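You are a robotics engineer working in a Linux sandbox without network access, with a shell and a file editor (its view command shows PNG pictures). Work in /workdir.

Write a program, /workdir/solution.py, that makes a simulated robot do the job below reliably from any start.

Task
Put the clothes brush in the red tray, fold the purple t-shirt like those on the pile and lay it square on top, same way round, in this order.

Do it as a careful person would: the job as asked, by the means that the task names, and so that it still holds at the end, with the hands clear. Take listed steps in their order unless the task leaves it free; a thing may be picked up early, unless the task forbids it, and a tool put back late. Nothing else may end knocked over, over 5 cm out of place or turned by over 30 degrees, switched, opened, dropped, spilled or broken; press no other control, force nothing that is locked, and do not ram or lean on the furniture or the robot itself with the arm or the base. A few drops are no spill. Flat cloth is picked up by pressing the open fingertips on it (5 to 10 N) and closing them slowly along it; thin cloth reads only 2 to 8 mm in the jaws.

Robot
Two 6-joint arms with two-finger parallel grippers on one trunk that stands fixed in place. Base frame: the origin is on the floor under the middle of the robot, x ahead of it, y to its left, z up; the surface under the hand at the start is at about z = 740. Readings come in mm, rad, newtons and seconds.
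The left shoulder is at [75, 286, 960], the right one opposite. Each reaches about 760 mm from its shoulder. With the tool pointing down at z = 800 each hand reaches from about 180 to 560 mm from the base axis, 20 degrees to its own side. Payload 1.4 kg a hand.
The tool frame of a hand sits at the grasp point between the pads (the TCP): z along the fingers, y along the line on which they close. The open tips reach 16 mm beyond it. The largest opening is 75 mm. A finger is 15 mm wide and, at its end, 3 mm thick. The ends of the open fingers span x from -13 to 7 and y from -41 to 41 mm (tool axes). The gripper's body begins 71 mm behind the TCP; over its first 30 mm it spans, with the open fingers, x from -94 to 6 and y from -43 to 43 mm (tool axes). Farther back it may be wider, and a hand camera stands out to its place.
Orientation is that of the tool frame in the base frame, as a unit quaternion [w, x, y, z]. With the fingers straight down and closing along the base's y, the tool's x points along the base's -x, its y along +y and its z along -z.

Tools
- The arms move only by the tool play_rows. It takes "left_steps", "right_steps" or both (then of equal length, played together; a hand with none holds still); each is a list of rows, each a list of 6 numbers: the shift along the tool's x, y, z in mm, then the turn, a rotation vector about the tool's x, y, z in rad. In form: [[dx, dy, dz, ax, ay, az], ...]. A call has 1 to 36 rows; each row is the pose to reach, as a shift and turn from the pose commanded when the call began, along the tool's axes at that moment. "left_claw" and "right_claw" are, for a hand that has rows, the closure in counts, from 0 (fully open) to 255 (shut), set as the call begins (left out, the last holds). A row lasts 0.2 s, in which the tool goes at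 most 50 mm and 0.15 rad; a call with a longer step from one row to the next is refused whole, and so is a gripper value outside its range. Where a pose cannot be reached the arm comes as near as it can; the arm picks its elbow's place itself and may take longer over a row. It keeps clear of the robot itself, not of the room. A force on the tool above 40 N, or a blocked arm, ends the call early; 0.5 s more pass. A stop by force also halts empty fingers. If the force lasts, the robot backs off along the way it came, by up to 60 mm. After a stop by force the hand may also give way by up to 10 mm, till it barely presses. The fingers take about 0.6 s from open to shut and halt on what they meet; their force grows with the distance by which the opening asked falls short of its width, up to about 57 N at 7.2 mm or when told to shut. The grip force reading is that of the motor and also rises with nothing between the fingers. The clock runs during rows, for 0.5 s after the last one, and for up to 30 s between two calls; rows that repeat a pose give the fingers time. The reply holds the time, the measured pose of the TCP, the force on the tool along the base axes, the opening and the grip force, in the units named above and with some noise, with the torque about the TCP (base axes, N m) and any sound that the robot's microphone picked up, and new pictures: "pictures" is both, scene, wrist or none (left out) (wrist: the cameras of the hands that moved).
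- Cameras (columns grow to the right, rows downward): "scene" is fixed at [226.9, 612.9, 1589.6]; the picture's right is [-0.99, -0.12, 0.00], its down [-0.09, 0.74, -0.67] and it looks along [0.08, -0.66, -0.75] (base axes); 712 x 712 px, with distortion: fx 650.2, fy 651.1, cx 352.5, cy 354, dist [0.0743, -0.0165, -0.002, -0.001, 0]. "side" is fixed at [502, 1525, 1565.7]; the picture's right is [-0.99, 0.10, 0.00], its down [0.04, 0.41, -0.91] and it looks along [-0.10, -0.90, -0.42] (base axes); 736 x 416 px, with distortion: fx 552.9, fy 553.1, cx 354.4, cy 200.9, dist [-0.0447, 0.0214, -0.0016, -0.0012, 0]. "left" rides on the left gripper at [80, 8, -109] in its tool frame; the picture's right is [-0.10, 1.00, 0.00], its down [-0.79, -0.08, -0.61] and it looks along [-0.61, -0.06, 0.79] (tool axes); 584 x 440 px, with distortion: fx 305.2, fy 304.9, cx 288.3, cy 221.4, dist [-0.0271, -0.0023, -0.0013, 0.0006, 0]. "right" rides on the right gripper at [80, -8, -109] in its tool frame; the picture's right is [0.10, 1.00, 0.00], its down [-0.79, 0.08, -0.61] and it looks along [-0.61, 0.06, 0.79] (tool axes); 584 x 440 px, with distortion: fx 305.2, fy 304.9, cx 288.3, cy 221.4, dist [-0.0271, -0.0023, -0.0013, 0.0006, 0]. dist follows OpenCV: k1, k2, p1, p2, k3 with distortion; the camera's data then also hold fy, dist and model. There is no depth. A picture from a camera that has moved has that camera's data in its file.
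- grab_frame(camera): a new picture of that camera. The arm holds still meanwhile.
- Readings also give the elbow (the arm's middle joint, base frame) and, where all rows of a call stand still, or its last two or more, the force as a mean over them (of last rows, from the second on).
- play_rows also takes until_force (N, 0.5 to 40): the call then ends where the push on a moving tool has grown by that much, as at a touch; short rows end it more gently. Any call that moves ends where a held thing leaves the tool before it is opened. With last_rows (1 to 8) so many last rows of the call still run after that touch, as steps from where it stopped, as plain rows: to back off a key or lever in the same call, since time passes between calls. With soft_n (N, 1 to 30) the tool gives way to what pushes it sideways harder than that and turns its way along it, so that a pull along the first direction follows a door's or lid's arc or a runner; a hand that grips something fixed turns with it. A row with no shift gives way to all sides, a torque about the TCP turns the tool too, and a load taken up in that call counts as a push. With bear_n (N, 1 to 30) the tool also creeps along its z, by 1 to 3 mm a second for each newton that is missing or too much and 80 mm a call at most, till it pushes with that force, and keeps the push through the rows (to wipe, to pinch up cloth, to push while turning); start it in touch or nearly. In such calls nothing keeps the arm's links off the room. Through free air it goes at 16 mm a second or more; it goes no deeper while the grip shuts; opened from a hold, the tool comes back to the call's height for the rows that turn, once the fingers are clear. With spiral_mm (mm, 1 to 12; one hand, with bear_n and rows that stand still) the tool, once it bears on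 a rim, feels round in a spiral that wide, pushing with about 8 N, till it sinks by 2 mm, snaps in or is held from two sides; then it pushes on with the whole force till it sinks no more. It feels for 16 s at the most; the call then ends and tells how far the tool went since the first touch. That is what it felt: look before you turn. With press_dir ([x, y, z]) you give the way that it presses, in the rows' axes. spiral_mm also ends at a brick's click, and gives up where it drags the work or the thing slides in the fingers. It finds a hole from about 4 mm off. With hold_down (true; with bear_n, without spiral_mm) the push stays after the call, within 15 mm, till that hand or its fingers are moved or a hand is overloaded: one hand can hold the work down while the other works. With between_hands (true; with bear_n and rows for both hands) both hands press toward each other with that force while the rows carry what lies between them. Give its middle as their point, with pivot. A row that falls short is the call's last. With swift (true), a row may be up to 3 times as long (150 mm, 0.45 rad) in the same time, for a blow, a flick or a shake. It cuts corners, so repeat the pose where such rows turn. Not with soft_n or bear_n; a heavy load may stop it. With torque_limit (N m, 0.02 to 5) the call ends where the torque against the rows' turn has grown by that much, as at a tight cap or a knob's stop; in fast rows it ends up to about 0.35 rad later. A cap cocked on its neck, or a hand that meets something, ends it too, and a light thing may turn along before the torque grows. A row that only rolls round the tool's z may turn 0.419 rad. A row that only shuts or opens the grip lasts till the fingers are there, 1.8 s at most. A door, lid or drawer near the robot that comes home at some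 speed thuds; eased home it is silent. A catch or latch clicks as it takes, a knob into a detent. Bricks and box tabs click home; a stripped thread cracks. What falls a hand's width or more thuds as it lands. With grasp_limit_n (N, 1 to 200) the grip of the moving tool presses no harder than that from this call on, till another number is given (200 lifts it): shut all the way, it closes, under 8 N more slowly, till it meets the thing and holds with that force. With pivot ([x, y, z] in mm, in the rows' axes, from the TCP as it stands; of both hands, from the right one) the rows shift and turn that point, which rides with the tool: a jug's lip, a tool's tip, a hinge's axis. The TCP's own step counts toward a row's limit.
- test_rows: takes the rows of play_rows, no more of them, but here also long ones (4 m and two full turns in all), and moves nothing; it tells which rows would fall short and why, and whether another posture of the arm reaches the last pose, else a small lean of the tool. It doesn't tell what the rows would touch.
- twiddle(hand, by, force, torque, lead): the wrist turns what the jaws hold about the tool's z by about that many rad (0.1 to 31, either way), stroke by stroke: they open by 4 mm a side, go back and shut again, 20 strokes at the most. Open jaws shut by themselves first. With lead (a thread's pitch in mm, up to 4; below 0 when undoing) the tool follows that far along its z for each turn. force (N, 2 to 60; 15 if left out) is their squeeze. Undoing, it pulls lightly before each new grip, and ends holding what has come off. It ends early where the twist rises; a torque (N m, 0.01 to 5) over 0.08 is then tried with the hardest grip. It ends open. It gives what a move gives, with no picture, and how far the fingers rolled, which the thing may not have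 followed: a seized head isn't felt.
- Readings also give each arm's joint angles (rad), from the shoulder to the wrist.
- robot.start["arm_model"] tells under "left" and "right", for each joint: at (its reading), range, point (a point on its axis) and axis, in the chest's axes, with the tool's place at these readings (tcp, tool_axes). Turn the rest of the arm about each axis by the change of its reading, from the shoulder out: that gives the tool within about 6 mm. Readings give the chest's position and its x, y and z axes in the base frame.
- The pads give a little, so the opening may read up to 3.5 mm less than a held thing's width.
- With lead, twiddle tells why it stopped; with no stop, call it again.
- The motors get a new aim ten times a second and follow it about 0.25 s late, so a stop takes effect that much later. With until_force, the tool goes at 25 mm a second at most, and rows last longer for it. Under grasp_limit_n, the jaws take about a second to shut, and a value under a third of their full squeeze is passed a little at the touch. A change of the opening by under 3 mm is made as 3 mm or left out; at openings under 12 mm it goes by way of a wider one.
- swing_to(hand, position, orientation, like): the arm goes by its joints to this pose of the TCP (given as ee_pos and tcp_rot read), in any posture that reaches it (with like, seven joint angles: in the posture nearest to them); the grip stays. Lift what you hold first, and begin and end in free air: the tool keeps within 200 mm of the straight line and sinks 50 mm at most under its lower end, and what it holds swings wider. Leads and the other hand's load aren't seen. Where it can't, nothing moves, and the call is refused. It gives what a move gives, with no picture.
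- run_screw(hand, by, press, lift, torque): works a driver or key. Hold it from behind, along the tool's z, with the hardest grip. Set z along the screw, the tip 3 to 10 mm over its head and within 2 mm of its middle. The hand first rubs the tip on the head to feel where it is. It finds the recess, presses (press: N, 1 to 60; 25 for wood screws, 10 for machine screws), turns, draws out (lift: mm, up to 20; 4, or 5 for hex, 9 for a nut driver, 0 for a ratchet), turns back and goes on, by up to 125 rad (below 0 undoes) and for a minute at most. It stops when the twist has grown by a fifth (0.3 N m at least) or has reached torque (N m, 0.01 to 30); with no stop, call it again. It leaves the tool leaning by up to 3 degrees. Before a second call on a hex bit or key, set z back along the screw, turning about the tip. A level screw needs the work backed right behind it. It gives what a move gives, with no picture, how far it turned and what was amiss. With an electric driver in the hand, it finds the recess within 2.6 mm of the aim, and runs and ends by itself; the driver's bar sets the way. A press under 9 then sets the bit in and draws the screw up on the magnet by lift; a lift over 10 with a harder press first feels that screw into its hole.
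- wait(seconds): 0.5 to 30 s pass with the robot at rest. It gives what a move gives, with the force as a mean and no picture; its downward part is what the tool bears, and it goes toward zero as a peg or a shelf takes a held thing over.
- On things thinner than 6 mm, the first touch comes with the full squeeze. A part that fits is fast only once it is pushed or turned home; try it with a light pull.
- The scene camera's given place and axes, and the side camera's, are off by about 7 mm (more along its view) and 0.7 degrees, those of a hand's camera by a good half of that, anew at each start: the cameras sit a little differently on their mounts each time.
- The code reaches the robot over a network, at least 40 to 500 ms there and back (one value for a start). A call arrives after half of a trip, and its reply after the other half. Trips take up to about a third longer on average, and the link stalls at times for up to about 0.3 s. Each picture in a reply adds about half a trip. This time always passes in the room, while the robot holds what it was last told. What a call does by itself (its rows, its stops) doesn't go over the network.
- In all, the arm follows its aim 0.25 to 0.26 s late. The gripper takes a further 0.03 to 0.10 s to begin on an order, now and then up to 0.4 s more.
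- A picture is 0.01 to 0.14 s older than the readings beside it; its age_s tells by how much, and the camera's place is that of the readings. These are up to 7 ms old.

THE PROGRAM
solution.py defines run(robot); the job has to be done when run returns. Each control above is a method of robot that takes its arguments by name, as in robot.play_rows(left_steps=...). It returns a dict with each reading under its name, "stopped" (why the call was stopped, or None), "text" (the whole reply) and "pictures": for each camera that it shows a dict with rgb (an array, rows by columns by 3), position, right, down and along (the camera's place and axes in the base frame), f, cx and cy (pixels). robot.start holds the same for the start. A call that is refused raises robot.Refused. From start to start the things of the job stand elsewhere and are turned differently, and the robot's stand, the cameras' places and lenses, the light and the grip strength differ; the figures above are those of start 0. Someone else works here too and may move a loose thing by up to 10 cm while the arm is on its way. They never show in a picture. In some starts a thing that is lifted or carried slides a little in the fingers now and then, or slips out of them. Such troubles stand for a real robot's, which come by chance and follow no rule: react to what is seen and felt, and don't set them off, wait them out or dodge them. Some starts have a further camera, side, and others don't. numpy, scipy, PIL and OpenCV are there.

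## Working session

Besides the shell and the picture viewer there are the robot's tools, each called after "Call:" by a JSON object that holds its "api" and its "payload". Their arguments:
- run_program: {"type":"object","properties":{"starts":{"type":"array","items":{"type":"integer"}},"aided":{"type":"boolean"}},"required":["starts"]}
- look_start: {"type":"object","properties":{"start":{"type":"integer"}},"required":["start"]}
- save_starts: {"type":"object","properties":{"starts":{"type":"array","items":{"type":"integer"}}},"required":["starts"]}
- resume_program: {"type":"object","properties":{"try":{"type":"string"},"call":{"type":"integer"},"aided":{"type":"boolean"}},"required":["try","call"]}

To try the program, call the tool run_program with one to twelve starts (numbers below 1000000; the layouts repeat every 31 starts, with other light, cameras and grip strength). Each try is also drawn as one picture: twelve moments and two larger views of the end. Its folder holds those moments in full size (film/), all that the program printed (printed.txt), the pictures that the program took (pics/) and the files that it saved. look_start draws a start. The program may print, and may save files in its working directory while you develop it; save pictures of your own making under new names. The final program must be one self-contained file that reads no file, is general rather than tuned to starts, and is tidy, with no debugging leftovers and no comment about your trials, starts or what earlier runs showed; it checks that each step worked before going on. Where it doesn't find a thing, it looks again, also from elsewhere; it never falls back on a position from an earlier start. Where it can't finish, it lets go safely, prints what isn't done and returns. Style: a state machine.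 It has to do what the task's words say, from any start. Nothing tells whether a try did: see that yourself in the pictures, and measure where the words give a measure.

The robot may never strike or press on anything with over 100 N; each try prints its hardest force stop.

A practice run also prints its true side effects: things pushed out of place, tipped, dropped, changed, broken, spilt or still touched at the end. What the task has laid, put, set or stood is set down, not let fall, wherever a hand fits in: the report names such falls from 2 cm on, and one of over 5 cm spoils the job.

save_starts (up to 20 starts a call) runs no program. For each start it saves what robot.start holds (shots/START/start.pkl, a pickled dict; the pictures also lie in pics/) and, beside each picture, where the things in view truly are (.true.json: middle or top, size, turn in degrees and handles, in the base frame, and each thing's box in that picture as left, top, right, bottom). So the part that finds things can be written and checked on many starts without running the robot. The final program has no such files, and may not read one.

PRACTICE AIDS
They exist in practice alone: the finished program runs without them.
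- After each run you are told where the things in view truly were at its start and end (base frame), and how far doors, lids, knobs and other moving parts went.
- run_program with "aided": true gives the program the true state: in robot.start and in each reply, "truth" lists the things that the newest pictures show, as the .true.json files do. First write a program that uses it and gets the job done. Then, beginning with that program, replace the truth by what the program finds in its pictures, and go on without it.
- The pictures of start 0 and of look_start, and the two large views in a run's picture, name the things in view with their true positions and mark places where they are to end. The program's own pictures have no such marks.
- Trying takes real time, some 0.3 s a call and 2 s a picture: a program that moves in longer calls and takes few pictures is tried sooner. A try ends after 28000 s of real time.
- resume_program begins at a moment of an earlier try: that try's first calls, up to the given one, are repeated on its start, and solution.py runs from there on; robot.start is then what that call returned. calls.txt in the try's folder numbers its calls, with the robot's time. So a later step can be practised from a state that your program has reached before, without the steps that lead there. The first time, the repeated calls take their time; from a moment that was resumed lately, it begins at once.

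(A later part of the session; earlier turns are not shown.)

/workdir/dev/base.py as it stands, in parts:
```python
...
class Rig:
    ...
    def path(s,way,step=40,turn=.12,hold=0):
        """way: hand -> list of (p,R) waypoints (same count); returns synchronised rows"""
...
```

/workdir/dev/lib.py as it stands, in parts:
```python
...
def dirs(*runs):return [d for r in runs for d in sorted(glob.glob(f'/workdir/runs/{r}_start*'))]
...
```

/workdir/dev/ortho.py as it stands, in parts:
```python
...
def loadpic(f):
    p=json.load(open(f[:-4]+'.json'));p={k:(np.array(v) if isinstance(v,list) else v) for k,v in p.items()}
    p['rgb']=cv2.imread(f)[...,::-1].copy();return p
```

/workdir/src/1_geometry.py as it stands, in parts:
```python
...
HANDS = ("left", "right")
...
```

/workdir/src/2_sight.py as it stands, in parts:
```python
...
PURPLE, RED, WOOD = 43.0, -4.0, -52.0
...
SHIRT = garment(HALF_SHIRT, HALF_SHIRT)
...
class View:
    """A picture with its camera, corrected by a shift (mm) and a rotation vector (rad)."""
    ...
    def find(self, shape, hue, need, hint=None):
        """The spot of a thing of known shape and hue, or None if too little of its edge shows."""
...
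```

```bash
cd /workdir; cat src/3_motion.py src/4_brush.py src/5_cloth.py
```

```text
# ---------------------------------------------------------------- motion

OPEN, SHUT = 0, 255
ROW_SHIFT, ROW_TURN, ROWS_PER_CALL = 49.0, 0.147, 36


def claw_for(opening):
    return int(np.clip(round((75 - opening) * 255 / 75), OPEN, SHUT))


def parking_pose(hand, eye):
    """A pose out to the hand's own side that hides the least of the table from the camera."""
    table = np.array([(x, y, TABLE) for x in range(190, 780, 50) for y in range(-600, 500, 50)])
    poses = [(np.r_[at(np.r_[ARM_BASE[hand], SIDE[hand] * heading], radius), 920], facing(SIDE[hand] * heading, 10))
             for heading, radius in ((85, 270), (100, 270), (115, 400), (130, 420))]
    return min(poses, key=lambda pose: np.sum(sight_clearance(eye, table, hand, pose) < 0))


def drawn_back(hand, pose):
    """A pose above the given one and nearer to the arm's base, to come in from."""
    return moved(pose, turn("z", azimuth(hand, pose[0])) @ (-35, 0, 105))


def pressed(hand, pose, depth):
    """The aim that presses the fingertips straight down at a pose, though the soft arm gives way outward."""
    give = 0.33 * turn("z", azimuth(hand, pose[0]))[:2, 0] + 0.38 * pose[1][:2, 2]
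    return moved(pose, -depth * np.r_[give, 1])


def between(start, end, share):
    rotation = Rotation.from_matrix(start[1].T @ end[1]).as_rotvec() * share
    return start[0] + (end[0] - start[0]) * share, start[1] @ Rotation.from_rotvec(rotation).as_matrix()


def around(hand, start, end, share):
    """Like between, but on an arc round the arm's base."""
    base = np.r_[ARM_BASE[hand], 0]
    angles = [azimuth(hand, pose[0]) for pose in (start, end)]
    ends = [(turn("z", -a) @ (p - base), turn("z", -a) @ r) for a, (p, r) in zip(angles, (start, end))]
    position, rotation = between(*ends, share)
    swing = turn("z", angles[0] + (angles[1] - angles[0]) * share)
    return base + swing @ position, swing @ rotation


def strides(start, end, step):
    angle = np.arccos(np.clip((np.trace(start[1].T @ end[1]) - 1) / 2, -1, 1))
    return max(np.linalg.norm(end[0] - start[0]) / step, angle / ROW_TURN)


class Arms:
    """Takes the hands through poses. A way maps each moving hand to a list of poses.

    A hand's goal is where it should truly be; its aim is what the motors were last told.
    """

    def __init__(self, robot):
        self.robot = robot
        self.reply = robot.start
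        self.offset = {hand: np.zeros(3) for hand in HANDS}
        self.wrist_error = {hand: np.zeros(3) for hand in HANDS}
        self.aim = {hand: self.reading(hand) for hand in HANDS}
        self.goal = dict(self.aim)
        self.lag = {hand: np.zeros(3) for hand in HANDS}
        self.claw = {hand: OPEN for hand in HANDS}
        self.astray = set()
        eye = np.asarray(robot.start["pictures"]["scene"]["position"])
        self.parking = {hand: parking_pose(hand, eye) for hand in HANDS}

    def reading(self, hand):
        w, x, y, z = self.reply[hand + "_tcp_rot"]
        return np.array(self.reply[hand + "_ee_pos"]), Rotation.from_quat([x, y, z, w]).as_matrix()

    def error(self, hand, pose):
        return tip_error(hand, pose, self.wrist_error[hand]) + self.offset[hand]

    def pose(self, hand):
        """The reading, moved and twisted to where the fingers truly are."""
        position, rotation = reading = self.reading(hand)
        return position + self.error(hand, reading), rotation @ turn("z", np.degrees(self.wrist_error[hand][2]))

    def as_read(self, hand, pose):
        """The reading that belongs to a true pose; the twist is left out near the end of the arm's range."""
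        shifted = moved(pose, -self.error(hand, pose))
        twisted = shifted[0], pose[1] @ turn("z", -np.degrees(self.wrist_error[hand][2]))
        return twisted if leeway(hand, twisted) > min(2, leeway(hand, shifted) - 1) else shifted

    def levelled(self, hand, pose, depth):
        """The pose turned about the finger ends so that both bear alike, pressed down by a depth."""
        error = wrist_axes(hand, pose)[:, :2] @ (self.wrist_error[hand][:2] - (np.radians(0.05 * depth), 0))
        axis = np.cross(pose[1][:, 1], UP)
        rotation = Rotation.from_rotvec(-axis * (axis @ error)).as_matrix() @ pose[1]
        return tip_of(pose) - rotation @ TIP, rotation

    def opening(self, hand):
        return self.reply[hand + "_gripper_width"]

    def miss(self, hand):
        return tip_of(self.goal[hand]) - tip_of(self.pose(hand))

    def steps(self, way):
        """Rows for play_rows: shifts and turns from the commanded pose, in its axes."""
        rows = {}
        for hand, poses in way.items():
            origin, axes = self.aim[hand]
            rows[hand + "_steps"] = [np.r_[axes.T @ (p - origin), Rotation.from_matrix(axes.T @ r).as_rotvec()]
                                     .tolist() for p, r in poses]
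        return rows

    def play(self, way, claw=None, **options):
        if claw is not None:
            options.update({hand + "_claw": claw for hand in way})
            self.claw.update({hand: claw for hand in way})
        self.reply = self.robot.play_rows(**self.steps(way), **options)
        short = re.search(r"out of reach[^(]*\(row (\d+):.*short by ([\d.]+) mm", self.reply["text"])
        for hand, poses in way.items():
            self.aim[hand] = poses[int(short[1]) - 1 if short else -1]
            if self.reply["stopped"] or short and float(short[2]) > 15:
                self.aim[hand] = self.reading(hand)
        if self.reply["stopped"] or short:
            self.astray.update(way)
        if self.reply["stopped"]:
            raise Trouble(f"the move was stopped: {self.reply['stopped']}")
        return not short

    def move(self, way, step=ROW_SHIFT, hold=0, claw=None, arc=False, **options):
        """Go through the way's poses, all hands in step; False if a pose was out of reach."""
        rows = {hand: [self.aim[hand]] for hand in way}
        for poses in zip(*way.values()):
            legs = {hand: (rows[hand][-1], self.as_read(hand, moved(pose, self.lag[hand])))
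                    for hand, pose in zip(way, poses)}
            count = max(1, int(np.ceil(max(strides(*leg, step) for leg in legs.values()))))
            while True:
                shares = np.arange(1, count + 1) / count
                new = {hand: [around(hand, *leg, s) if arc else between(*leg, s) for s in shares]
                       for hand, leg in legs.items()}
                excess = max(strides(a, b, step) for hand in way
                             for a, b in zip([rows[hand][-1]] + new[hand], new[hand]))
                if excess <= 1.001:
                    break
                count += 1
            for hand in way:
                rows[hand] += new[hand]
        rows = {hand: poses[1:] + poses[-1:] * hold for hand, poses in rows.items()}
        self.goal.update({hand: poses[-1] for hand, poses in way.items()})
        total = len(next(iter(rows.values())))
        return all(self.play({hand: poses[first:first + ROWS_PER_CALL] for hand, poses in rows.items()},
                             claw, **options) for first in range(0, total, ROWS_PER_CALL))

    def travel(self, way, **options):
        """A long move through free air."""
        for hand in way:
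            self.lag[hand] = np.zeros(3)
        return self.move(way, arc=True, **options)

    def shift(self, hands, shift, **options):
        return self.move({hand: [moved(self.goal[hand], shift)] for hand in hands}, **options)

    def allow_for_lag(self, hands, share=(1, 1, 1)):
        """The soft joints rest off their aim: from now on, aim beyond by as much."""
        for hand in hands:
            self.lag[hand] = np.clip(self.lag[hand] + self.miss(hand) * share, -25, 25)

    def settle(self, hand, direction, tolerance):
        """Make up what the hand lacks of its goal along a direction."""
        lack = self.miss(hand) @ direction
        if abs(lack) > tolerance:
            self.lag[hand] = self.lag[hand] + lack * direction
            self.shift([hand], 0)

    def feel_down(self, hand, pose):
        """Lower the fingertips until they rest; gives how far below the pose that is."""
        for depth in (2, 14, 26):
            self.move({hand: [pressed(hand, pose, depth)]}, step=12)
            if self.miss(hand)[2] < -8.5:
                break
        return pose[0][2] - self.pose(hand)[0][2]

    def grip(self, hands, claw, **options):
        self.play({hand: [self.aim[hand]] for hand in hands}, claw, **options)

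    def park(self, hands=HANDS):
        """Take the hands out of the camera's way; there, a lost command is set anew."""
        way = {hand: [self.parking[hand]] for hand in hands if apart(self.pose(hand)[0], self.parking[hand][0]) > 45}
        if way:
            self.travel(way)
        for hand in sorted(self.astray.intersection(hands)):
            position, rotation = self.parking[hand]
            x, y, z, w = Rotation.from_matrix(rotation).as_quat()
            self.reply = self.robot.swing_to(hand=hand, position=position.tolist(), orientation=[w, x, y, z])
            self.aim[hand] = self.goal[hand] = self.parking[hand]
            self.astray.discard(hand)


# ---------------------------------------------------------------- plans for the brush

GRASP_HEIGHT = BRUSH_TOP - 7


def lies_in(tray, brush):
    return bool(np.all(abs(local(tray, [at(brush, -45), at(brush, 45)])) < (82, 38)))


def upright_grasp(brush):
    """The left hand's pose straight over the brush's middle, if it reaches there."""
    pose = np.r_[brush[:2], GRASP_HEIGHT + 2], facing(nearest_axis(brush[2], azimuth("left", brush)))
    return pose if leeway("left", pose, (0, 55)) > 3 else None


def leaning_grasp(brush, pile):
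    """The right hand's plainest grasp as (pose, lean), or None.

    To reach farther it leans along the brush, takes it nearer to its end, comes a little
    askew so that the jaws turn it, and rolls.
    """
    outward = azimuth("right", brush)
    axis = np.r_[brush[:2], nearest_axis(brush[2], outward)]
    sense = np.sign(axis[2] - outward)
    best, least = None, np.inf
    for lean, offset, skew, roll in itertools.product(range(0, 49, 4), (0, 15, 28, 36, 45), (0, 8, 16, 24), (0, 5, 10)):
        cost = 0.15 * lean + 0.2 * offset + 0.4 * skew + roll
        if cost >= least or offset + 0.42 * skew > 46:
            continue
        pose = (np.r_[at(axis, -offset, 0.37 * sense * roll), GRASP_HEIGHT + 0.4 * roll],
                facing(axis[2] - sense * skew, lean, -sense * roll))
        room = leeway("right", pose, (0, 55))
        cost += max(0, 8 - room)
        if cost < least and room > 3 and hand_clear(pose, pile):
            best, least = (pose, lean), cost
    return best


def relay_pose(shirt, lean):
    """Where the right hand sets the brush on the flat shirt, in the left hand's reach."""
    poses = [(np.array([x, y, GRASP_HEIGHT + 2]), facing(heading, lean))
             for x in (360, 390) for y in (20, 50) for heading in (10, 25)
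             if abs(local(shirt, (x, y))[1]) < 150]
    if not poses:
        raise Trouble("there is no place to pass the brush on")
    return max(poses, key=lambda pose: leeway("right", pose, (0, 60)))


def hook_stroke(brush, pile):
    """The right hand's two poses that pull the brush's nearer end round from behind, or None."""
    outward = azimuth("right", brush)
    axis = np.r_[brush[:2], nearest_axis(brush[2], outward + 15)]
    sense = np.sign(axis[2] - outward)
    inward = -turn("z", outward + 0.5 * nearest_axis(axis[2] + 90 - outward, 0))[:, 0]
    for margin, length, offset, height, lean, twist in itertools.product(
            (3, 0), (66, 50, 34), (32, 44), (14, 20), range(30, 75, 3), (60, -60, 80, -80, 100, -100)):
        start = tips_at(at(axis, -offset, -sense * 36), TABLE + height, facing(outward, lean) @ turn("z", twist))
        if (all(hand_clear(moved(start, share * length * inward), pile) for share in (1, 0.5, 0))
                and leeway("right", start, (0, 45)) > margin):
            return start, moved(start, length * inward)
    return None


# ---------------------------------------------------------------- plans for the shirt and the pile

SHOULDER_PINCH, HEM_PINCH = 442.0, 26.0
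# By the side folded first, then by side: the crease's distance from the middle at shoulder and hem.
CREASES = {1: {1: (87.0, 72.0), -1: (92.0, 83.0)},
           -1: {1: (87.0, 76.0), -1: (92.0, 87.0)}}
NEAREST_HEM = 184.0
STRIP_MIDDLE = 20.0
FLAP_DRAG = 20.0
SLEEVE_TRACK = ((75, 95), (200, 188), (100, 72), (30, 11), (0, 2))
HEM_TRACK = ((60, 62), (190, 125), (100, 66), (30, 11), (0, 2))
MIDDLE_FOLD, MIDDLE_INSET, MIDDLE_DEPTH, MIDDLE_SPREAD = 241.0, 30.0, 28.0, 10.0
HANGING = 212.0
LAY_INSET, LAY_DRAG, LAY_PITCH, LAY_RISE = 25.0, 10.0, 20.0, 15.0
LAY_LEAN = {"left": 36.0, "right": 20.0}
LAY_TRAIL = {"left": 4.0, "right": 0.0}
TURNING_RADIUS = 280.0


def far_pose(hand, point, height, least_lean=0):
    """The hand at the shirt's shoulder, leaning outward no more than its reach needs."""
    for lean in range(least_lean, 80, 2):
        pose = tips_at(point, height, facing(azimuth(hand, point), lean))
        if leeway(hand, pose) > 5:
            return pose
    raise Trouble("the shirt's shoulder is out of reach")


def near_pose(hand, point, height):
    """The hand at the hem, leaning away from the robot and, when high, from the other arm."""
    roll = -SIDE[hand] * np.clip(0.3 * (height - CLOTH), 0, 20)
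    return tips_at(point, height, turn("x", roll) @ facing(SIDE[hand] * 17, -14))


def side_fold(shirt, side, middle, crease):
    """The poses to pinch one side's crease, and the ways to lift it and to lay it down.

    Lifted by its crease, the side hangs down; moving outward again lays it under the body.
    The shirt ends with its middle line at y = middle.
    """
    tracks = []
    for u, v, marks in zip((SHOULDER_PINCH, HEM_PINCH), crease, (SLEEVE_TRACK, HEM_TRACK)):
        x, y = at(shirt, u, side * v)
        x, end = max(x, NEAREST_HEM + 24), middle + side * (v - 8)
        tracks.append(np.array([(x, y, 0), (x, y - side * 5, 25)]
                               + [(x, end - side * inward, height) for inward, height in marks]))
    shoulder, hem = tracks
    gaps = (shoulder - hem) ** 2
    hem[:, 0] = shoulder[:, 0] - np.sqrt(gaps[0].sum() - gaps[:, 1:].sum(1))
    far, near = HANDS[::side]
    poses = {far: [far_pose(far, point, CLOTH + point[2], 36 if point[2] else 0) for point in shoulder],
             near: [near_pose(near, point, CLOTH + point[2]) for point in hem]}
    return ({hand: poses[hand][0] for hand in poses}, {hand: poses[hand][:4] for hand in poses},
            {hand: poses[hand][4:] for hand in poses})


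def across(spot, u, half_span, height, pitch=0.0):
    """Both hands side by side on a line across a spot, closing along it."""
    return {hand: tips_at(at(spot, u, SIDE[hand] * half_span), height,
                          turn("z", spot[2]) @ turn("y", -pitch) @ facing(-SIDE[hand] * 90, LAY_LEAN[hand]))
            for hand in HANDS}


def through(*stations):
    """A way through stations that each give a pose for every hand."""
    return {hand: [station[hand] for station in stations] for hand in stations[0]}


def lay_stations(pile, half_span):
    """From hanging over the pile's far edge to lying with the fold on its near edge."""
    end = -PILE_LENGTH / 2 + LAY_INSET
    top = end + HANGING + LAY_DRAG
    return [across(pile, u, half_span, PILE_TOP + height, pitch) for u, height, pitch in (
        (top, HANGING + LAY_RISE, 45), (top - 35, HANGING - 10, 42), (end + 50, 65, 25), (end, 20, LAY_PITCH))]


def slip_of(start, end):
    """The angle between the pile's sideways direction and the way that it has to go."""
    return nearest_axis(bearing(end - start) - (start[2] + end[2]) / 2 - 90, 0)


def course(start, end):
    """Spots from start to end for a pile that is steered like a cart: it slides only sideways."""
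    swing = end[2] - start[2]
    room = max(0, np.degrees(apart(start, end) / TURNING_RADIUS) - abs(swing)) / 6
    bend = np.clip(slip_of(start, end), -room, room)
    shares = np.linspace(0, 1, 11)
    turns = swing * shares + 6 * bend * shares * (1 - shares)
    steps = [turn("z", angle - swing / 2 - bend)[:2, :2] @ (end - start)[:2] / 10
             for angle in (turns[:-1] + turns[1:]) / 2]
    return start + np.c_[np.cumsum([np.zeros(2)] + steps, axis=0), turns]


def steerable(start, end):
    return abs(slip_of(start, end)) < 22 and abs(end[2] - start[2]) < np.degrees(apart(start, end) / TURNING_RADIUS)


def laying_leeway(pile):
    stations = lay_stations(pile, STRIP_WIDTH / 2 - MIDDLE_INSET)
    return min(leeway(hand, pose) for station in (stations[0], stations[-1]) for hand, pose in station.items())


def laying_spot(pile, strip):
    """The spot right of the strip, of those the pile can be slid to, that both hands reach best."""
    def merit(spot):
        return (min(laying_leeway(spot), 14) - 0.12 * abs(spot[2] - pile[2]) - 0.01 * slip_of(pile, spot) ** 2
                - 0.5 * max(0, 358 - spot[0]))

    beside = min(at(strip, u, -(STRIP_WIDTH + PILE_WIDTH) / 2 - 28)[1] for u in (50, 320))
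    spots = [np.array([x, beside - 2 * abs(heading), heading])
             for x in range(330, 450, 8) for heading in range(-18, 25, 3)]
    return max([pile] + [spot for spot in spots if steerable(pile, spot)], key=merit)


def push_stroke(start, end, leans):
    """The right hand's poses that slide the pile with the flat of its open fingers, lean by lean."""
    side = -np.sign(local(start, end)[1])
    for lean in leans:
        def pose(spot, gap):
            point = at(spot, 0, side * (PILE_WIDTH / 2 + 7 + gap + 31 * np.tan(np.radians(max(lean, 0)))))
            return tips_at(point, TABLE, facing(spot[2] + side * 90, lean))

        stroke = [pose(start, 30)] + [pose(spot, 0) for spot in course(start, end)] + [pose(end, 30)]
        if min(leeway("right", pose, (0, 70)) for pose in stroke[::3]) > 3:
            return stroke
    raise Trouble("the pile's flank is out of reach")
```

```bash
cd /workdir; cat src/6_job.py
```

```text
# ---------------------------------------------------------------- the job

HUES = {"brush": WOOD, "tray": RED, "shirt": PURPLE, "pile": PURPLE}
BRUSH_IN_TRAY, SHIRT_ON_PILE = "brush in the tray", "shirt folded and laid square on the pile"
PILE_IN_PLACE = "pile back in its place"
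MOST_TROUBLES, MOST_VISITS, MOST_RETURNS = 8, 24, 3
THINNEST = 1.5
PUSH_HEIGHT = 7.0


class Job:
    """Each state is a method that returns the next state.

    After a trouble the hands let go and the job goes on from the state in self.resume.
    """

    def __init__(self, robot):
        self.robot = robot
        self.arms = Arms(robot)
        self.correction = np.zeros(6)
        self.view = None
        self.shape = {"brush": BRUSH, "tray": TRAY, "shirt": SHIRT, "pile": PILE}
        self.spot, self.doubted = {}, {}
        self.home = self.destination = None
        self.folded_side, self.strip_width = 0, STRIP_WIDTH
        self.resume = self.calibrate
        self.visits = Counter()
        self.done = {BRUSH_IN_TRAY: False, SHIRT_ON_PILE: False, PILE_IN_PLACE: True}

    # ------------------------------------------------------------ looking

    def picture(self, camera):
        return self.robot.grab_frame(camera=camera)["pictures"][camera]

    def glance(self):
        return View(self.picture("scene"), self.correction)

    def hand_view(self, hand):
        arms = self.arms
        return hand_camera(self.picture(hand), hand, arms.reading(hand), arms.wrist_error[hand], arms.offset[hand])

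    def other_views(self):
        """Views from each hand's camera held over its half of the table, then from the side camera."""
        for hand in HANDS[::-1]:
            for heading in (-15, 15):
                base = np.r_[ARM_BASE[hand], heading]
                self.arms.travel({hand: [(np.r_[at(base, 300), 1040], facing(heading, 15))]}, hold=2)
                yield self.hand_view(hand)
            self.arms.park()
        if "side" in self.robot.start["pictures"]:
            yield View(self.picture("side"), np.zeros(6))

    def locate(self, view, name, need):
        spot = view.find(self.shape[name], HUES[name], need, self.spot.get(name))
        if spot is not None:
            self.spot[name] = spot
        return spot is not None

    def look(self, *names, need=0.5):
        self.arms.park()
        self.view = self.glance()
        for name in names:
            if not self.locate(self.view, name, need):
                if not any(self.locate(view, name, 0.6) for view in self.other_views()):
                    raise Trouble(f"the {name} is not to be seen")
                self.arms.park()

    def believes_alarm(self, name):
        """False if the thing seemed moved before, and a clear look found it in the same spot."""
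        doubted, self.doubted[name] = self.doubted.get(name), self.spot[name]
        return doubted is None or apart(doubted, self.spot[name]) > 12

    def has_moved(self, view, name):
        return view.shows_shift(self.view, self.shape[name], HUES[name], self.spot[name]) and self.believes_alarm(name)

    def check_unmoved(self, *names):
        view = self.glance()
        for name in names:
            if self.has_moved(view, name):
                raise Trouble(f"the {name} has been moved")

    def gauge_wrist(self, hand):
        """Find how far the wrist lies from its readings, by how the hand's camera sees the flat shirt."""
        arms = self.arms
        for height in (140, 165):
            arms.travel({**{other: [arms.parking[other]] for other in HANDS},
                         hand: [hem_viewpoint(hand, self.spot["shirt"], height)]}, hold=1, claw=SHUT)
            error = measure_wrist(self.picture(hand), hand, arms.reading(hand), self.spot["shirt"])
            arms.shift([hand], turn("z", azimuth(hand, arms.goal[hand][0])) @ (-90, 0, -45))
            if error is not None:
                arms.wrist_error[hand] = error
                return
            self.look("shirt", need=0.35)

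    def touch(self, hand, point):
        """Rest the shut fingertips on the shirt; gives what the camera and the arm make of their place."""
        arms = self.arms
        pose = showing_pose(hand, point, self.view.eye)
        arms.travel({hand: [moved(pose, 75 * UP), moved(pose, 35 * UP)]})
        depth = arms.feel_down(hand, pose)
        view, reached = self.glance(), arms.pose(hand)
        arms.move({hand: [moved(pose, -depth * UP), moved(pose, 80 * UP)]}, step=30)
        return hand, view.picture, view.find_fingertips(moved(reached, depth * UP)), tip_of(reached)

    def calibrate(self):
        """Bring the cameras and the arms' readings into agreement."""
        self.look("shirt", need=0.35)
        touches = []
        for hand in HANDS:
            self.gauge_wrist(hand)
            tries = (self.touch(hand, at(self.spot["shirt"], u, SIDE[hand] * v))
                     for u, v in ((140, 90), (340, 110), (240, 20), (150, -30)))
            touches += itertools.islice((touch for touch in tries if touch[2] is not None), 2)
        if len(touches) < 2:
            raise Trouble("the camera does not show the fingertips")
        self.correction, offsets = reconcile(touches)
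        for hand in HANDS:
            self.arms.offset[hand][:2] += offsets[hand]
        return self.find_brush

    # ------------------------------------------------------------ the brush

    def centred_on_brush(self, hand, pose):
        """The grasp, moved across the brush to where the hand's own camera sees it."""
        brush = self.spot["brush"]
        seen = self.hand_view(hand).find(BRUSH, WOOD, 0.5, brush)
        if seen is None:
            return pose
        if apart(seen, brush) > 45:
            if self.believes_alarm("brush"):
                raise Trouble("the brush has been moved")
            return pose
        seen[2] = nearest_axis(seen[2], brush[2])
        aside = local(brush, pose[0])[1] - local(seen, pose[0])[1]
        return moved(pose, turn("z", seen[2]) @ (0, aside, 0))

    def take_brush(self, hand, pose):
        """Grasp the brush; gives the height of the grasp."""
        arms = self.arms
        arms.travel({hand: [drawn_back(hand, pose), moved(pose, 50 * UP)]}, claw=OPEN)
        arms.allow_for_lag([hand], (1, 1, 0.5))
        self.check_unmoved("brush")
        pose = self.centred_on_brush(hand, pose)
        arms.move({hand: [moved(pose, 40 * UP), pose]}, step=14)
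        if arms.miss(hand)[2] < -14:
            raise Trouble("a finger came down on the brush")
        arms.settle(hand, pose[1][:, 1], 4)
        arms.grip([hand], SHUT, grasp_limit_n=200)
        self.check_brush_held(hand)
        return arms.pose(hand)[0][2]

    def check_brush_held(self, hand):
        if not 30 < self.arms.opening(hand) < 52:
            raise Trouble("the brush is not in the hand")

    def set_brush_down(self, hand, pose):
        arms = self.arms
        self.check_brush_held(hand)
        arms.allow_for_lag([hand], (1, 1, 0))
        arms.lag[hand][2] = 0
        arms.move({hand: [moved(pose, -4 * UP)]}, step=12)
        arms.grip([hand], claw_for(62))
        arms.shift([hand], 130 * UP, step=30)

    def find_brush(self):
        self.resume = self.find_brush
        self.look("brush", "tray", "pile", "shirt")
        brush = self.spot["brush"]
        self.done[BRUSH_IN_TRAY] = lies_in(self.spot["tray"], brush)
        if self.done[BRUSH_IN_TRAY]:
            return self.find_flat_shirt
        if upright_grasp(brush):
            return self.brush_to_tray
        return self.pass_brush if leaning_grasp(brush, self.spot["pile"]) else self.turn_brush

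    def turn_brush(self):
        """Pull a brush that lies crosswise and too far out round toward the robot."""
        arms = self.arms
        stroke = hook_stroke(self.spot["brush"], self.spot["pile"])
        if stroke is None:
            raise Trouble("the brush is out of reach")
        start, end = stroke
        arms.travel({"right": [drawn_back("right", start), moved(start, 45 * UP)]}, claw=SHUT)
        arms.allow_for_lag(["right"], (1, 1, 0.5))
        self.check_unmoved("brush")
        arms.move({"right": [start]}, step=15)
        arms.move({"right": [end]}, step=10)
        arms.move({"right": [moved(between(end, start, 0.15), 40 * UP), drawn_back("right", end)]}, step=25)
        return self.find_brush

    def pass_brush(self):
        """The right hand brings the brush to where the left one reaches it."""
        arms, pile = self.arms, self.spot["pile"]
        pose, lean = leaning_grasp(self.spot["brush"], pile)
        end = relay_pose(self.spot["shirt"], lean)
        height = self.take_brush("right", pose)
        inward = turn("z", azimuth("right", pose[0])) @ (-16, 0, 0)
        path = [around("right", moved(pose, inward), end, share) for share in np.linspace(0, 1, 12)]
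        low = all(hand_clear(moved(p, 35 * UP), pile) and not over_pile(pile, p[0], 75) for p in path)
        lift = (35 if low else 62) * UP
        arms.shift(["right"], inward + lift, step=15)
        arms.allow_for_lag(["right"], (0, 0, 1))
        arms.move({"right": [moved(end, lift)]}, step=30, arc=True)
        self.set_brush_down("right", (np.r_[end[0][:2], height + CLOTH - TABLE], end[1]))
        return self.find_brush

    def brush_to_tray(self):
        arms = self.arms
        height = self.take_brush("left", upright_grasp(self.spot["brush"]))
        arms.shift(["left"], 42 * UP, step=15)
        for _ in range(3):
            tray = self.spot["tray"]
            end = np.r_[tray[:2], height + TRAY_FLOOR - CLOTH], facing(nearest_axis(tray[2], azimuth("left", tray)))
            arms.allow_for_lag(["left"], (0, 0, 1))
            arms.move({"left": [moved(end, 40 * UP)]}, step=30, arc=True)
            if not self.has_moved(self.glance(), "tray"):
                self.set_brush_down("left", end)
                return self.find_brush
            arms.shift(["left"], 90 * UP)
            self.look("tray")
            arms.travel({"left": [moved(end, 130 * UP)]})
        raise Trouble("the tray does not stay in one place")

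    # ------------------------------------------------------------ the shirt

    def pinch(self, poses, approach, opening, depth, watched=("shirt",)):
        """Press the open fingertips on the cloth and close them along it, harder if it is missed."""
        arms, hands = self.arms, list(poses)
        poses = {hand: arms.levelled(hand, pose, depth) for hand, pose in poses.items()}
        arms.travel({hand: [approach[hand], moved(pose, 55 * UP), moved(pose, 30 * UP), moved(pose, 18 * UP)]
                     for hand, pose in poses.items()}, claw=claw_for(opening))
        self.check_unmoved(*watched)
        for extra in (0, 7, 14):
            arms.move({hand: [poses[hand], pressed(hand, poses[hand], depth + extra)] for hand in hands}, step=12)
            arms.grip(hands, SHUT, grasp_limit_n=40)
            hands = [hand for hand in hands if arms.opening(hand) < THINNEST]
            if not hands:
                return
            arms.grip(hands, claw_for(20))
            arms.move({hand: [poses[hand], moved(poses[hand], 22 * UP)] for hand in hands}, step=12)
            arms.grip(hands, claw_for(opening))
        raise Trouble("the cloth was not pinched up")

    def check_cloth_held(self):
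        if min(self.arms.opening(hand) for hand in HANDS) < THINNEST:
            raise Trouble("the shirt has slipped from a hand")

    def find_flat_shirt(self):
        self.resume = self.find_flat_shirt
        self.look("shirt")
        if self.folded_side:
            self.spot["shirt"] = self.view.measure_open_side(self.spot["shirt"], -self.folded_side)
            return self.fold_side
        return self.draw_shirt if self.spot["shirt"][0] > NEAREST_HEM + 22 else self.fold_side

    def draw_shirt(self):
        """Pull a shirt whose shoulders lie too far out toward the robot by its hem."""
        arms, shirt = self.arms, self.spot["shirt"]
        points = {hand: at(shirt, HEM_PINCH, SIDE[hand] * 130) for hand in HANDS}
        poses = {hand: near_pose(hand, points[hand], CLOTH) for hand in HANDS}
        self.pinch(poses, {hand: moved(poses[hand], (40, 0, 130)) for hand in HANDS}, 46, 18)
        pull = np.array([NEAREST_HEM + 4 - shirt[0], 0, 0])
        arms.move({hand: [moved(poses[hand], 10 * UP), moved(poses[hand], pull + 5 * UP)] for hand in HANDS}, step=15)
        self.check_cloth_held()
        arms.grip(HANDS, claw_for(46))
        arms.shift(HANDS, (30, 0, 130), step=30)
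        return self.find_flat_shirt

    def fold_side(self):
        """Fold one side under, shifting the shirt so that the strip ends between the arms."""
        arms, shirt = self.arms, self.spot["shirt"]
        lies = at(shirt, NECK / 2)[1]
        side = -self.folded_side or (1 if lies < STRIP_MIDDLE + 15 else -1)
        wanted = STRIP_MIDDLE + (0 if self.folded_side else side * (FLAP_DRAG + 8))
        middle = side * max(side * wanted, side * lies + FLAP_DRAG + 8)
        pinch, lift, lay = side_fold(shirt, side, middle, CREASES[self.folded_side or side][side])
        far, near = HANDS[::side]
        aside = {far: (np.array([480.0, side * 320, 900]), facing(0, 25)),
                 near: (np.array([290.0, -side * 120, 890]), facing(0))}
        self.pinch(pinch, aside, 46, 18)
        arms.move(lift, step=35, hold=1)
        self.check_cloth_held()
        arms.move(lay, step=25)
        self.check_cloth_held()
        arms.grip(HANDS, claw_for(46))
        arms.travel({hand: [moved(arms.goal[hand], (10, -side * 20, 60) if hand == near else 65 * UP), aside[hand]]
                     for hand in HANDS})
        self.spot["shirt"] = np.array([shirt[0], wanted, 0])
        self.shape["shirt"] = STRIP if self.folded_side else ONE_SIDE_FOLDED[side]
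        self.folded_side = side
        return self.find_strip if self.shape["shirt"] is STRIP else self.find_flat_shirt

    def find_strip(self):
        self.resume = self.find_strip
        self.look("shirt", "pile")
        self.spot["shirt"], self.strip_width = self.view.measure_strip(self.spot["shirt"])
        pile = self.spot["pile"]
        if laying_leeway(pile) > (8 if self.home is None else 2):
            return self.fold_onto_pile
        self.destination = laying_spot(pile, self.spot["shirt"])
        if apart(pile, self.destination) > 20:
            return self.fetch_pile
        if laying_leeway(pile) < -4:
            raise Trouble("the pile cannot be brought in reach of both hands")
        return self.fold_onto_pile

    def push_pile(self, end, leans):
        arms = self.arms
        stroke = [arms.levelled("right", pose, 0) for pose in push_stroke(self.spot["pile"], end, leans)]
        arms.travel({"right": [drawn_back("right", moved(stroke[0], 30 * UP)), moved(stroke[0], 70 * UP)]}, claw=OPEN)
        arms.allow_for_lag(["right"], (1, 1, 0))
        self.check_unmoved("pile")
        height = -arms.feel_down("right", stroke[0])
        if height > 20:
            raise Trouble("the fingers came down on the pile")
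        behind, *stroke, clear = [moved(pose, (height + PUSH_HEIGHT) * UP) for pose in stroke]
        arms.move({"right": [moved(behind, 12 * UP), behind]})
        if self.home is None:
            self.home = self.spot["pile"]
        self.done[PILE_IN_PLACE] = False
        arms.move({"right": stroke}, step=18)
        arms.settle("right", turn("z", end[2])[:, 1], 5)
        arms.move({"right": [clear, moved(clear, 65 * UP), drawn_back("right", moved(clear, 45 * UP))]}, step=40)
        self.spot["pile"] = end

    def fetch_pile(self):
        """Only the right hand reaches the pile's place: slide the pile to where both do."""
        self.push_pile(self.destination, (0, 8, 16, 22))
        return self.find_strip

    def fold_onto_pile(self):
        """Lift the strip by its middle, so that it hangs double, and lay it on the pile collar up."""
        arms, pile, strip = self.arms, self.spot["pile"], self.spot["shirt"]
        middle = np.r_[at(strip, MIDDLE_FOLD), strip[2]]
        poses = across(middle, 0, self.strip_width / 2 - MIDDLE_INSET, CLOTH + 4)
        self.pinch(poses, across(middle, 10, 150, CLOTH + 140), 75, MIDDLE_DEPTH, ("shirt", "pile"))
        half_span = self.strip_width / 2 - MIDDLE_INSET + MIDDLE_SPREAD
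        over, touching, low, laid = lay_stations(pile, half_span)
        hanging = HANGING + LAY_RISE
        arms.move(through(poses, across(middle, 0, half_span, CLOTH + 30),
                          across(middle, 10, half_span, CLOTH + 0.6 * hanging, 22),
                          across(middle, 25, half_span, PILE_TOP + hanging + 10, 42)), step=35)
        self.check_cloth_held()
        arms.allow_for_lag(HANDS, (0, 0, 1))
        arms.move(through(over), step=30, hold=1)
        arms.allow_for_lag(HANDS, (0.7, 0.7, 0.8))
        arms.shift(HANDS, 0, hold=2)
        self.check_cloth_held()
        for hand in HANDS:
            arms.lag[hand] = 0.3 * arms.lag[hand] - LAY_TRAIL[hand] * UP
        arms.move(through(touching, low), step=22)
        arms.allow_for_lag(HANDS)
        arms.move(through(laid), step=20)
        self.check_cloth_held()
        self.shape["pile"], self.resume = STACK, self.check_stack
        arms.grip(HANDS, claw_for(31))
        axes = turn("z", pile[2])
        arms.move({hand: [moved(laid[hand], axes @ (-8, 0, 32)), moved(laid[hand], axes @ (15, SIDE[hand] * 10, 95))]
                   for hand in HANDS}, step=25)
        return self.square_shirt

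    def tuck(self, u, half_span, opening):
        """Nudge both flanks of the laid shirt inward with the sides of the fingers."""
        arms = self.arms
        above, beside, flush = (across(self.spot["pile"], u, span, PILE_TOP + height)
                                for span, height in ((150, 75), (150, 4), (half_span, 4)))
        arms.move(through(above, beside), step=30, claw=claw_for(opening))
        arms.allow_for_lag(HANDS)
        arms.move(through(flush), step=10, hold=1)
        arms.move(through(beside, above), step=25)

    def square_shirt(self):
        """Bring the shirt's flanks flush with the pile's, and pat its creases flat."""
        arms, pile = self.arms, self.spot["pile"]
        self.tuck(49, 97, 44)
        for u in (-66, 38):
            above, resting = (across(pile, u, 74, PILE_TOP + height) for height in (62, 4))
            arms.move(through(above), step=30)
            arms.move(through(resting, resting, above), step=15)
        self.tuck(74, 101, 26)
        arms.move(through(across(pile, -60, 95, PILE_TOP + 100)))
        arms.travel({"left": [(np.array([300.0, 100, 930]), facing(-50, 15))],
                     "right": [(np.array([320.0, -380, 930]), facing(20, 10))]})
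        return self.check_stack

    def check_stack(self):
        """See that no cloth sticks out from the pile, and that the pile stands where it stood."""
        self.resume = self.check_stack
        self.look("pile")
        pile = self.spot["pile"]
        self.done[SHIRT_ON_PILE] = self.shape["pile"] is STACK and self.view.overhang(STACK, pile) < 28
        if self.home is None:
            return self.check_tray
        self.done[PILE_IN_PLACE] = apart(pile, self.home) < 40 and abs(pile[2] - self.home[2]) < 20
        if abs(local(pile, self.home)[1]) > 25 and self.visits[self.return_pile] < MOST_RETURNS:
            return self.return_pile
        return self.check_tray

    def return_pile(self):
        pile = self.spot["pile"]
        ahead, aside = local(pile, self.home)
        straight = np.r_[at(pile, np.clip(ahead, -0.3 * abs(aside), 0.3 * abs(aside)), aside), pile[2]]
        self.push_pile(self.home if abs(slip_of(pile, self.home)) < 35 else straight, (-15, -8, 0, 8, 16))
        return self.check_stack

    def check_tray(self):
        """See that the brush still lies in the tray."""
        self.resume = self.check_tray
        self.look("brush", "tray")
        self.done[BRUSH_IN_TRAY] = lies_in(self.spot["tray"], self.spot["brush"])
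        return None

    # ------------------------------------------------------------ running

    def set_down(self):
        """Lower whatever the hands hold until it rests."""
        arms, way = self.arms, {}
        for hand in HANDS:
            if arms.claw[hand] == SHUT and arms.opening(hand) > THINNEST:
                pose = arms.pose(hand)
                on_pile = "pile" in self.spot and over_pile(self.spot["pile"], pose[0], 10)
                way[hand] = [moved(pose, min(0, (PILE_TOP if on_pile else TABLE) + 14 - tip_of(pose)[2]) * UP)]
        if way:
            arms.move(way, step=20)

    def open_hands(self):
        for hand in HANDS:
            if self.arms.claw[hand] == SHUT:
                self.arms.grip([hand], claw_for(self.arms.opening(hand) + 22))

    def rise(self):
        low = {hand: self.arms.pose(hand) for hand in HANDS if self.arms.pose(hand)[0][2] < 880}
        if low:
            self.arms.move({hand: [moved(pose, 35 * UP), drawn_back(hand, moved(pose, 25 * UP))]
                            for hand, pose in low.items()}, step=30)

    def let_go(self):
        """Set down what is held, open the hands and take them clear."""
        for step in (self.set_down, self.open_hands, self.rise, self.arms.park):
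            try:
                step()
            except (Trouble, self.robot.Refused) as trouble:
                print(f"while letting go: {trouble}")

    def run(self):
        state, troubles = self.calibrate, Counter()
        while state is not None:
            try:
                self.visits[state] += 1
                if self.visits[state] > MOST_VISITS:
                    troubles[self.resume] = MOST_TROUBLES
                    raise Trouble("this step has been tried too often")
                state = state()
            except (Trouble, self.robot.Refused) as trouble:
                print(f"{state.__name__}: {trouble}")
                self.let_go()
                troubles[self.resume] += 1
                if troubles[self.resume] <= MOST_TROUBLES:
                    state = self.resume
                elif self.home is not None and self.resume not in (self.check_stack, self.check_tray):
                    state = self.check_stack
                else:
                    state = None
        undone = [step for step, done in self.done.items() if not done]
        print("Not done: " + "; ".join(undone) if undone else "Done.")


def run(robot):
    Job(robot).run()
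```

```bash
cd /workdir; cat dev/t_wr3.py; echo ------; cat /tmp/t.py; echo ------; cat dev/lib.py; echo -----; cat dev/hook.py; echo ----; cat dev/exp039.py
```

```text
import sys;sys.path.insert(0,'/workdir/dev')
from lib import *
import pickle
from layouts import layout
MT=pickle.load(open('/workdir/dev/mount.pkl','rb'))
def reading(p,h):
    A=np.array([p['right'],p['down'],p['along']]);R=Rotation.from_matrix(A.T@np.linalg.inv(MT[h][1:].T)).as_matrix()
    return np.array(p['position'])-R@MT[h][0],R
src=open('/workdir/src/2_sight.py').read();src=src[src.index('def measure_wrist'):src.index('def showing_pose')]
exec(src.replace("    return (values * spread)[:3] if","    globals()['Q']=np.mean(misfit(values)[6:] < 3),len(pixels)\n    return (values * spread)[:3] if"))
old=pickle.load(open('/workdir/dev/wr3.pkl','rb'));D=[]
for d in dirs(*sys.argv[1:]):
    L=open(d+'/log.txt').read();n=int(d.split('start')[1])
    sh=np.array(re.findall(r"find \['shirt'\] \[(.*?)\]",L)[0].split(),float)
    s=layout(n)['shirt']['neck'];T=np.array([s[0]-484,s[1],0])
    for h in HANDS:
        p=loadpic([f for t,f in frames(d) if f.endswith(h+'.png')][0]);r=reading(p,h)
        o=[];q=[]
        for prior in (sh,T+(-40,25,0),T+(35,-30,0)):
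            x=measure_wrist(p,h,r,prior);o.append(np.degrees(x) if x is not None else np.full(3,np.nan));q.append(round(float(Q[0]),2))
        ref=old[n,h][0][0];D.append([x-ref for x in o]+[q])
        if not np.all(abs(np.array(o)-ref)[:,:2]<.7) or min(q)<.75:print(n%31,n,h[0],'old',ref,'new',*o,q,Q[1])
D=np.array(D);np.set_printoptions(precision=2);print(np.nanmedian(D,0),np.nanstd(D,0),np.nanmin(D[:,3],0))
------
import sys,pickle;sys.path.insert(0,'/workdir/dev')
from lib import *
MT=pickle.load(open('/workdir/dev/mount.pkl','rb'))
def reading(p,h):
    A=np.array([p['right'],p['down'],p['along']]);R=Rotation.from_matrix(A.T@np.linalg.inv(MT[h][1:].T)).as_matrix()
    return np.array(p['position'])-R@MT[h][0],R
src=open('/workdir/src/2_sight.py').read();src=src[src.index('def measure_wrist'):src.index('def showing_pose')]
exec(src.replace("    return (values * spread)[:3] if","    globals()['Q']=locals()\n    return (values * spread)[:3] if"))
d=dirs('053')[0];ims=[]
hand='left';f=[f for f in sorted(glob.glob(d+f'/pics/*_{hand}.png')) if '/000' not in f][0];pic=loadpic(f);rd=reading(pic,hand);print(wrist_axes(hand,rd).round(2).tolist(),rd)
def show(values,sp):
    v=hand_camera(pic,hand,rd,*np.split(values*Q['spread'],2));im=cv2.resize(pic['rgb'][...,::-1],None,fx=1.3,fy=1.3)
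    e=evenly(v.silhouette(SHIRT,np.array(sp),CLOTH))
    for q in v.pixels(np.c_[e,np.full(len(e),CLOTH)]):
        if abs(q).max()<2000:cv2.circle(im,tuple(map(int,q*1.3)),1,(0,255,0),-1)
    for q in Q['pixels']:cv2.circle(im,tuple(map(int,q*1.3)),1,(0,255,255),-1)
    ims.append(im)
for sp in((162.4,73.3,-.9),(184,60,0)):
    measure_wrist(pic,hand,rd,np.array(sp));m=Q['misfit'];show(Q['values'],sp)
    out=[];rng=np.random.default_rng(0)
    for k in range(10):
        v=Q['values'] if k==0 else rng.normal(size=6)*1.2
        for slack in (10,3):r=least_squares(m,v,loss='cauchy',f_scale=slack);v=r.x
        out.append((r.cost,v));print(round(r.cost),np.degrees(v[:3]*Q['spread'][:3]),v[3:]*Q['spread'][3:],round(np.mean(m(v)[6:]<3),2),len(Q['pixels']))
    show(min(out,key=lambda o:o[0])[1],sp)
sheet(ims,2)
------
"""helpers for offline checks on the pictures of a run"""
import sys,re,glob,ast,os;sys.path.insert(0,'/workdir/dev')
from ortho import *
exec(''.join(open(f).read() for f in sorted(glob.glob('/workdir/src/[0-9]_*.py'))))
np.set_printoptions(precision=1,suppress=True,linewidth=200)
def dirs(*runs):return [d for r in runs for d in sorted(glob.glob(f'/workdir/runs/{r}_start*'))]
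def correction(L):
    m=re.search(r'calib \[(.*?)\] \[(.*?)\]',L);return np.r_[np.array(m[1].split(),float),np.radians(np.array(m[2].split(),float))]
def frames(d):
    T=[float(l.split()[1]) for l in open(d+'/calls.txt') if 'grab_frame' in l]
    return list(zip(T,[f for f in sorted(glob.glob(d+'/pics/*.png')) if '/000_' not in f]))
def looks(d,state):
    """for each visit of a state: the view of its first scene picture, the truth then, and the log from there"""
    L=open(d+'/log.txt').read();F=frames(d);out=[]
    for m in re.finditer(r'STATE %s ([\d.]+)'%state,L):
        f=[f for t,f in F if t>=float(m[1]) and f.endswith('scene.png')]
        T=re.search(r'truth shirt (\{.*\})',L[m.end():])
        if f:out.append((View(loadpic(f[0]),correction(L)),ast.literal_eval(T[1]) if T else None,L[m.end():],f[0]))
    return out
def flat(view,x0,x1,y0,y1,s,z=742):
    X,Y=np.meshgrid(np.arange(x1,x0,-1/s),np.arange(y1,y0,-1/s),indexing='ij')
    im=view.sample(view.picture['rgb'],np.stack([X,Y,np.full_like(X,z)],-1))[...,::-1].astype(np.float32)
    im=(np.clip(im/np.percentile(im,90)*.85,0,1)**.75*255).astype(np.uint8).copy()
    return im,lambda p:np.round((np.array([y1,x1])-np.asarray(p)[...,1::-1])*s).astype(np.int32)
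def sheet(ims,cols,out='/workdir/view/a.png'):
    while len(ims)%cols:ims.append(ims[0]*0)
    cv2.imwrite(out,np.vstack([np.hstack(ims[i:i+cols]) for i in range(0,len(ims),cols)]))
def label(im,t):cv2.putText(im,t,(3,14),0,.5,(0,0,255),1)
-----
# development hooks: logging and truth
import sys,os,time,pickle,json,traceback
sys.path.insert(0,'/workdir/dev')
from layouts import layout
np.set_printoptions(precision=1,suppress=True,linewidth=200)
_f=open('log.txt','w',buffering=1)
def log(*a): print(*a,file=_f)
def startno(): return int(os.getcwd().split('start')[-1].split('_')[0])
def truths(i):
    o=layout(i);s=o['shirt']['neck']
    return dict(shirt=np.array([s[0]-484,s[1],0]),**{k:np.array([*o[k]['centre'][:2],o[k]['yaw']+90]) for k in ('pile','tray','brush')})
_play=Arms.play;_n=[0]
def _logged(self,way,claw=None,**k):
    t=time.time();fr=sys._getframe(1);who=[]
    while fr and len(who)<6:
        if fr.f_code.co_name not in('<genexpr>','run','_logged'):who.append(fr.f_code.co_name)
        fr=fr.f_back
    try: return _play(self,way,claw,**k)
    finally:
        r=self.reply;_n[0]+=1
        log(f'[{_n[0]}] {"<".join(who[:4])} rows={len(next(iter(way.values())))} t={r["t"]} real={time.time()-t:.0f} stop={r["stopped"]}')
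        for h in way:
            p,R=self.pose(h)
            log('   ',h,'tip',tip_of((p,R)),'off',-self.miss(h),'lag',self.lag[h],'rot',np.degrees(Rotation.from_matrix(R@self.aim[h][1].T).as_rotvec()),'F',r[h+'_contact_force'],'w',self.opening(h),r[h+'_grasp_force'])
        for l in r['text'].split('\n'):
            if not l.startswith(('t:','left_','right_','chest')) and l.strip() and 'joints allow' not in l and 'stops so far' not in l: log('    >',l)
Arms.play=_logged
THINGS={'brush':(BRUSH,WOOD),'tray':(TRAY,RED),'shirt':(SHIRT,PURPLE),'pile':(PILE,PURPLE)}
NAMES=dict(brush=BRUSH,tray=TRAY,pile=PILE,shirt=SHIRT,strip=STRIP,stack=STACK,onceL=ONE_SIDE_FOLDED[1],onceR=ONE_SIDE_FOLDED[-1])
_find=View.find
def _lfind(self,shape,hue,need,hint=None):
    self.share=0;s=_find(self,shape,hue,need,hint);log('find',[k for k,v in NAMES.items() if v is shape],s,round(self.share,2));return s
View.find=_lfind
_match=View.match
def _lmatch(self,*a):
    r=_match(self,*a);self.share=max(getattr(self,'share',0),r[1]);return r
View.match=_lmatch
def truefit(pic,T,names=('shirt','tray','brush')):
    v=View(pic,np.zeros(6));px={}
    for k in names:
        sh,hue=THINGS[k];h=sh[:,2].mean();sp=_find(v,sh,hue,.3)
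        if sp is None or apart(sp,T[k])>45:continue
        o=np.concatenate(v.outlines(hue,h));o=o[gaps_to(v.silhouette(sh,sp,h),o)<7]
        px[k]=v.pixels(np.c_[o,np.full(len(o),h)])
    sc=np.r_[7,7,7,[np.radians(.5)]*3]
    def f(c):
        w=View(pic,c*sc)
        return np.concatenate([c*4]+[gaps_to(w.silhouette(THINGS[k][0],T[k],THINGS[k][0][:,2].mean()),w.onto(p,THINGS[k][0][:,2].mean())) for k,p in px.items()])
    return least_squares(f,np.zeros(6),loss='soft_l1',f_scale=3).x*sc

def _wrap(cls,name,after=None):
    f=getattr(cls,name)
    def g(self,*a,**k):
        if cls is Job and not a:log('STATE',name,self.arms.reply['t'],'cpu %.1f'%time.process_time())
        try:r=f(self,*a,**k)
        except Trouble as e:
            if cls is Job and not a:log('TROUBLE',name,e)
            raise
        if after:after(self,a,r)
        return r
    g.__name__=name;setattr(cls,name,g)
def _truth(self,a=None,r=None):
    for t in getattr(self,'last_truth',[]):
        if 'shirt' in t['name'] and 'neck' in t:log('   truth shirt',{k:t[k] for k in ('own_corners','corners','neck','top_z')})
        elif 'centre' in t:log('   truth',t['name'],t['centre'],t['yaw']+90,t.get('tilt'))
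def _glance(self):
    r=self.robot.grab_frame(camera='scene');self.last_truth=r.get('truth',[]);return View(r['pictures']['scene'],self.correction)
Job.glance=_glance
for _s in [k for k,v in vars(Job).items() if callable(v) and v.__code__.co_argcount==1 and k not in('__init__','glance','other_views','run','look','check_unmoved','set_down','open_hands','rise') and not k.startswith('check_cloth')]:_wrap(Job,_s)
_look=Job.look
def _llook(self,*n,**k):
    try:_look(self,*n,**k)
    finally:_truth(self)
Job.look=_llook
_cal=Job.calibrate
def calibrate(s):
    r=_cal(s);log('calib',s.correction[:3],np.degrees(s.correction[3:]),s.arms.offset,{h:np.degrees(e) for h,e in s.arms.wrist_error.items()});return r
Job.calibrate=calibrate
_wrap(Job,'centred_on_brush',lambda s,a,r:log('centred',a[0],r[0]-a[1][0]))
_wrap(View,'overhang',lambda s,a,r:log('overhang',r))
_wrap(Job,'touch',lambda s,a,r:log('touch',a,r[2],r[3]))
_wrap(Job,'has_moved',lambda s,a,r:log('has_moved',a[1:],r))
_wrap(View,'measure_strip',lambda s,a,r:log('measure',r))
def closeups(job,spot):
    A=job.arms
    for back,z,lean in ((95,1040,8),(70,1030,8),(50,1020,8),(30,1000,5)):
        P=(np.r_[at(spot,-back),z],facing(spot[2],lean))
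        if leeway('right',P)>3:break
    A.travel({'right':[P]},hold=1,claw=OPEN)
    r=job.robot.grab_frame(camera='right');job.last_truth=r.get('truth',[]);_truth(job)
    pic=r['pictures']['right'];pose=A.reading('right');rot=wrist_axes('right',pose)@A.wrist_error['right']
    c=np.r_[A.error('right',pose)+np.cross(rot,pic['position']-tip_of(pose)),rot]
    pickle.dump(dict(pic=pic,c=c,spot=spot,truth=job.last_truth),open('top%d.pkl'%len(glob.glob('top*.pkl')),'wb'))
    if 'side' in job.robot.start['pictures']:job.robot.grab_frame(camera='side')
    A.park()
import glob
----
def run(robot):
    n=startno();V=STARTS.index(n) if n in STARTS else 0
    v=VARIANTS[V%len(VARIANTS)]
    globals().update(v);log('variant',v,truths(n));j=Job(robot)
    sq=j.square_shirt;cc=j.check_cloth_held
    def square_shirt():
        r=sq();j.arms.park();closeups(j,j.spot['pile']);return r
    j.square_shirt=square_shirt
    j.run();print('t',j.arms.reply['t'])
VARIANTS=[{}]
STARTS=[]
```

```bash
cd /workdir; cat > dev/t_wr4.py <<'E'
"""collect the gauge pictures of runs: prior shirt spot from the first scene picture"""
import sys;sys.path.insert(0,'/workdir/dev')
from lib import *
import pickle
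MT=pickle.load(open('/workdir/dev/mount.pkl','rb'))
def reading(p,h):
    A=np.array([p['right'],p['down'],p['along']]);R=Rotation.from_matrix(A.T@np.linalg.inv(MT[h][1:].T)).as_matrix()
    return np.array(p['position'])-R@MT[h][0],R
out=[]
for d in dirs(*sys.argv[1:]):
    F=[f for f in sorted(glob.glob(d+'/pics/*.png')) if '/000_' not in f]
    sh=View(loadpic([f for f in F if f.endswith('scene.png')][0]),np.zeros(6)).find(SHIRT,PURPLE,.35)
    if sh is None: print(d,'no shirt');continue
    for h in HANDS:
        f=[f for f in F if f.endswith(h+'.png')][0];out.append((d,h,f,reading(loadpic(f),h),sh))
pickle.dump(out,open('/workdir/dev/wr4.pkl','wb'));print(len(out))
E
ls runs | sed 's/_.*//' | uniq -c | tail -12; time python3 dev/t_wr4.py 046 047 048 050 051 052
```

```text
      1 042
      1 043
      1 044
     12 045
     12 046
     12 047
     12 048
      3 049
     12 050
     12 051
     12 052
      2 053
144
real	0m13.027s
user	0m12.035s
sys	0m0.780s
```

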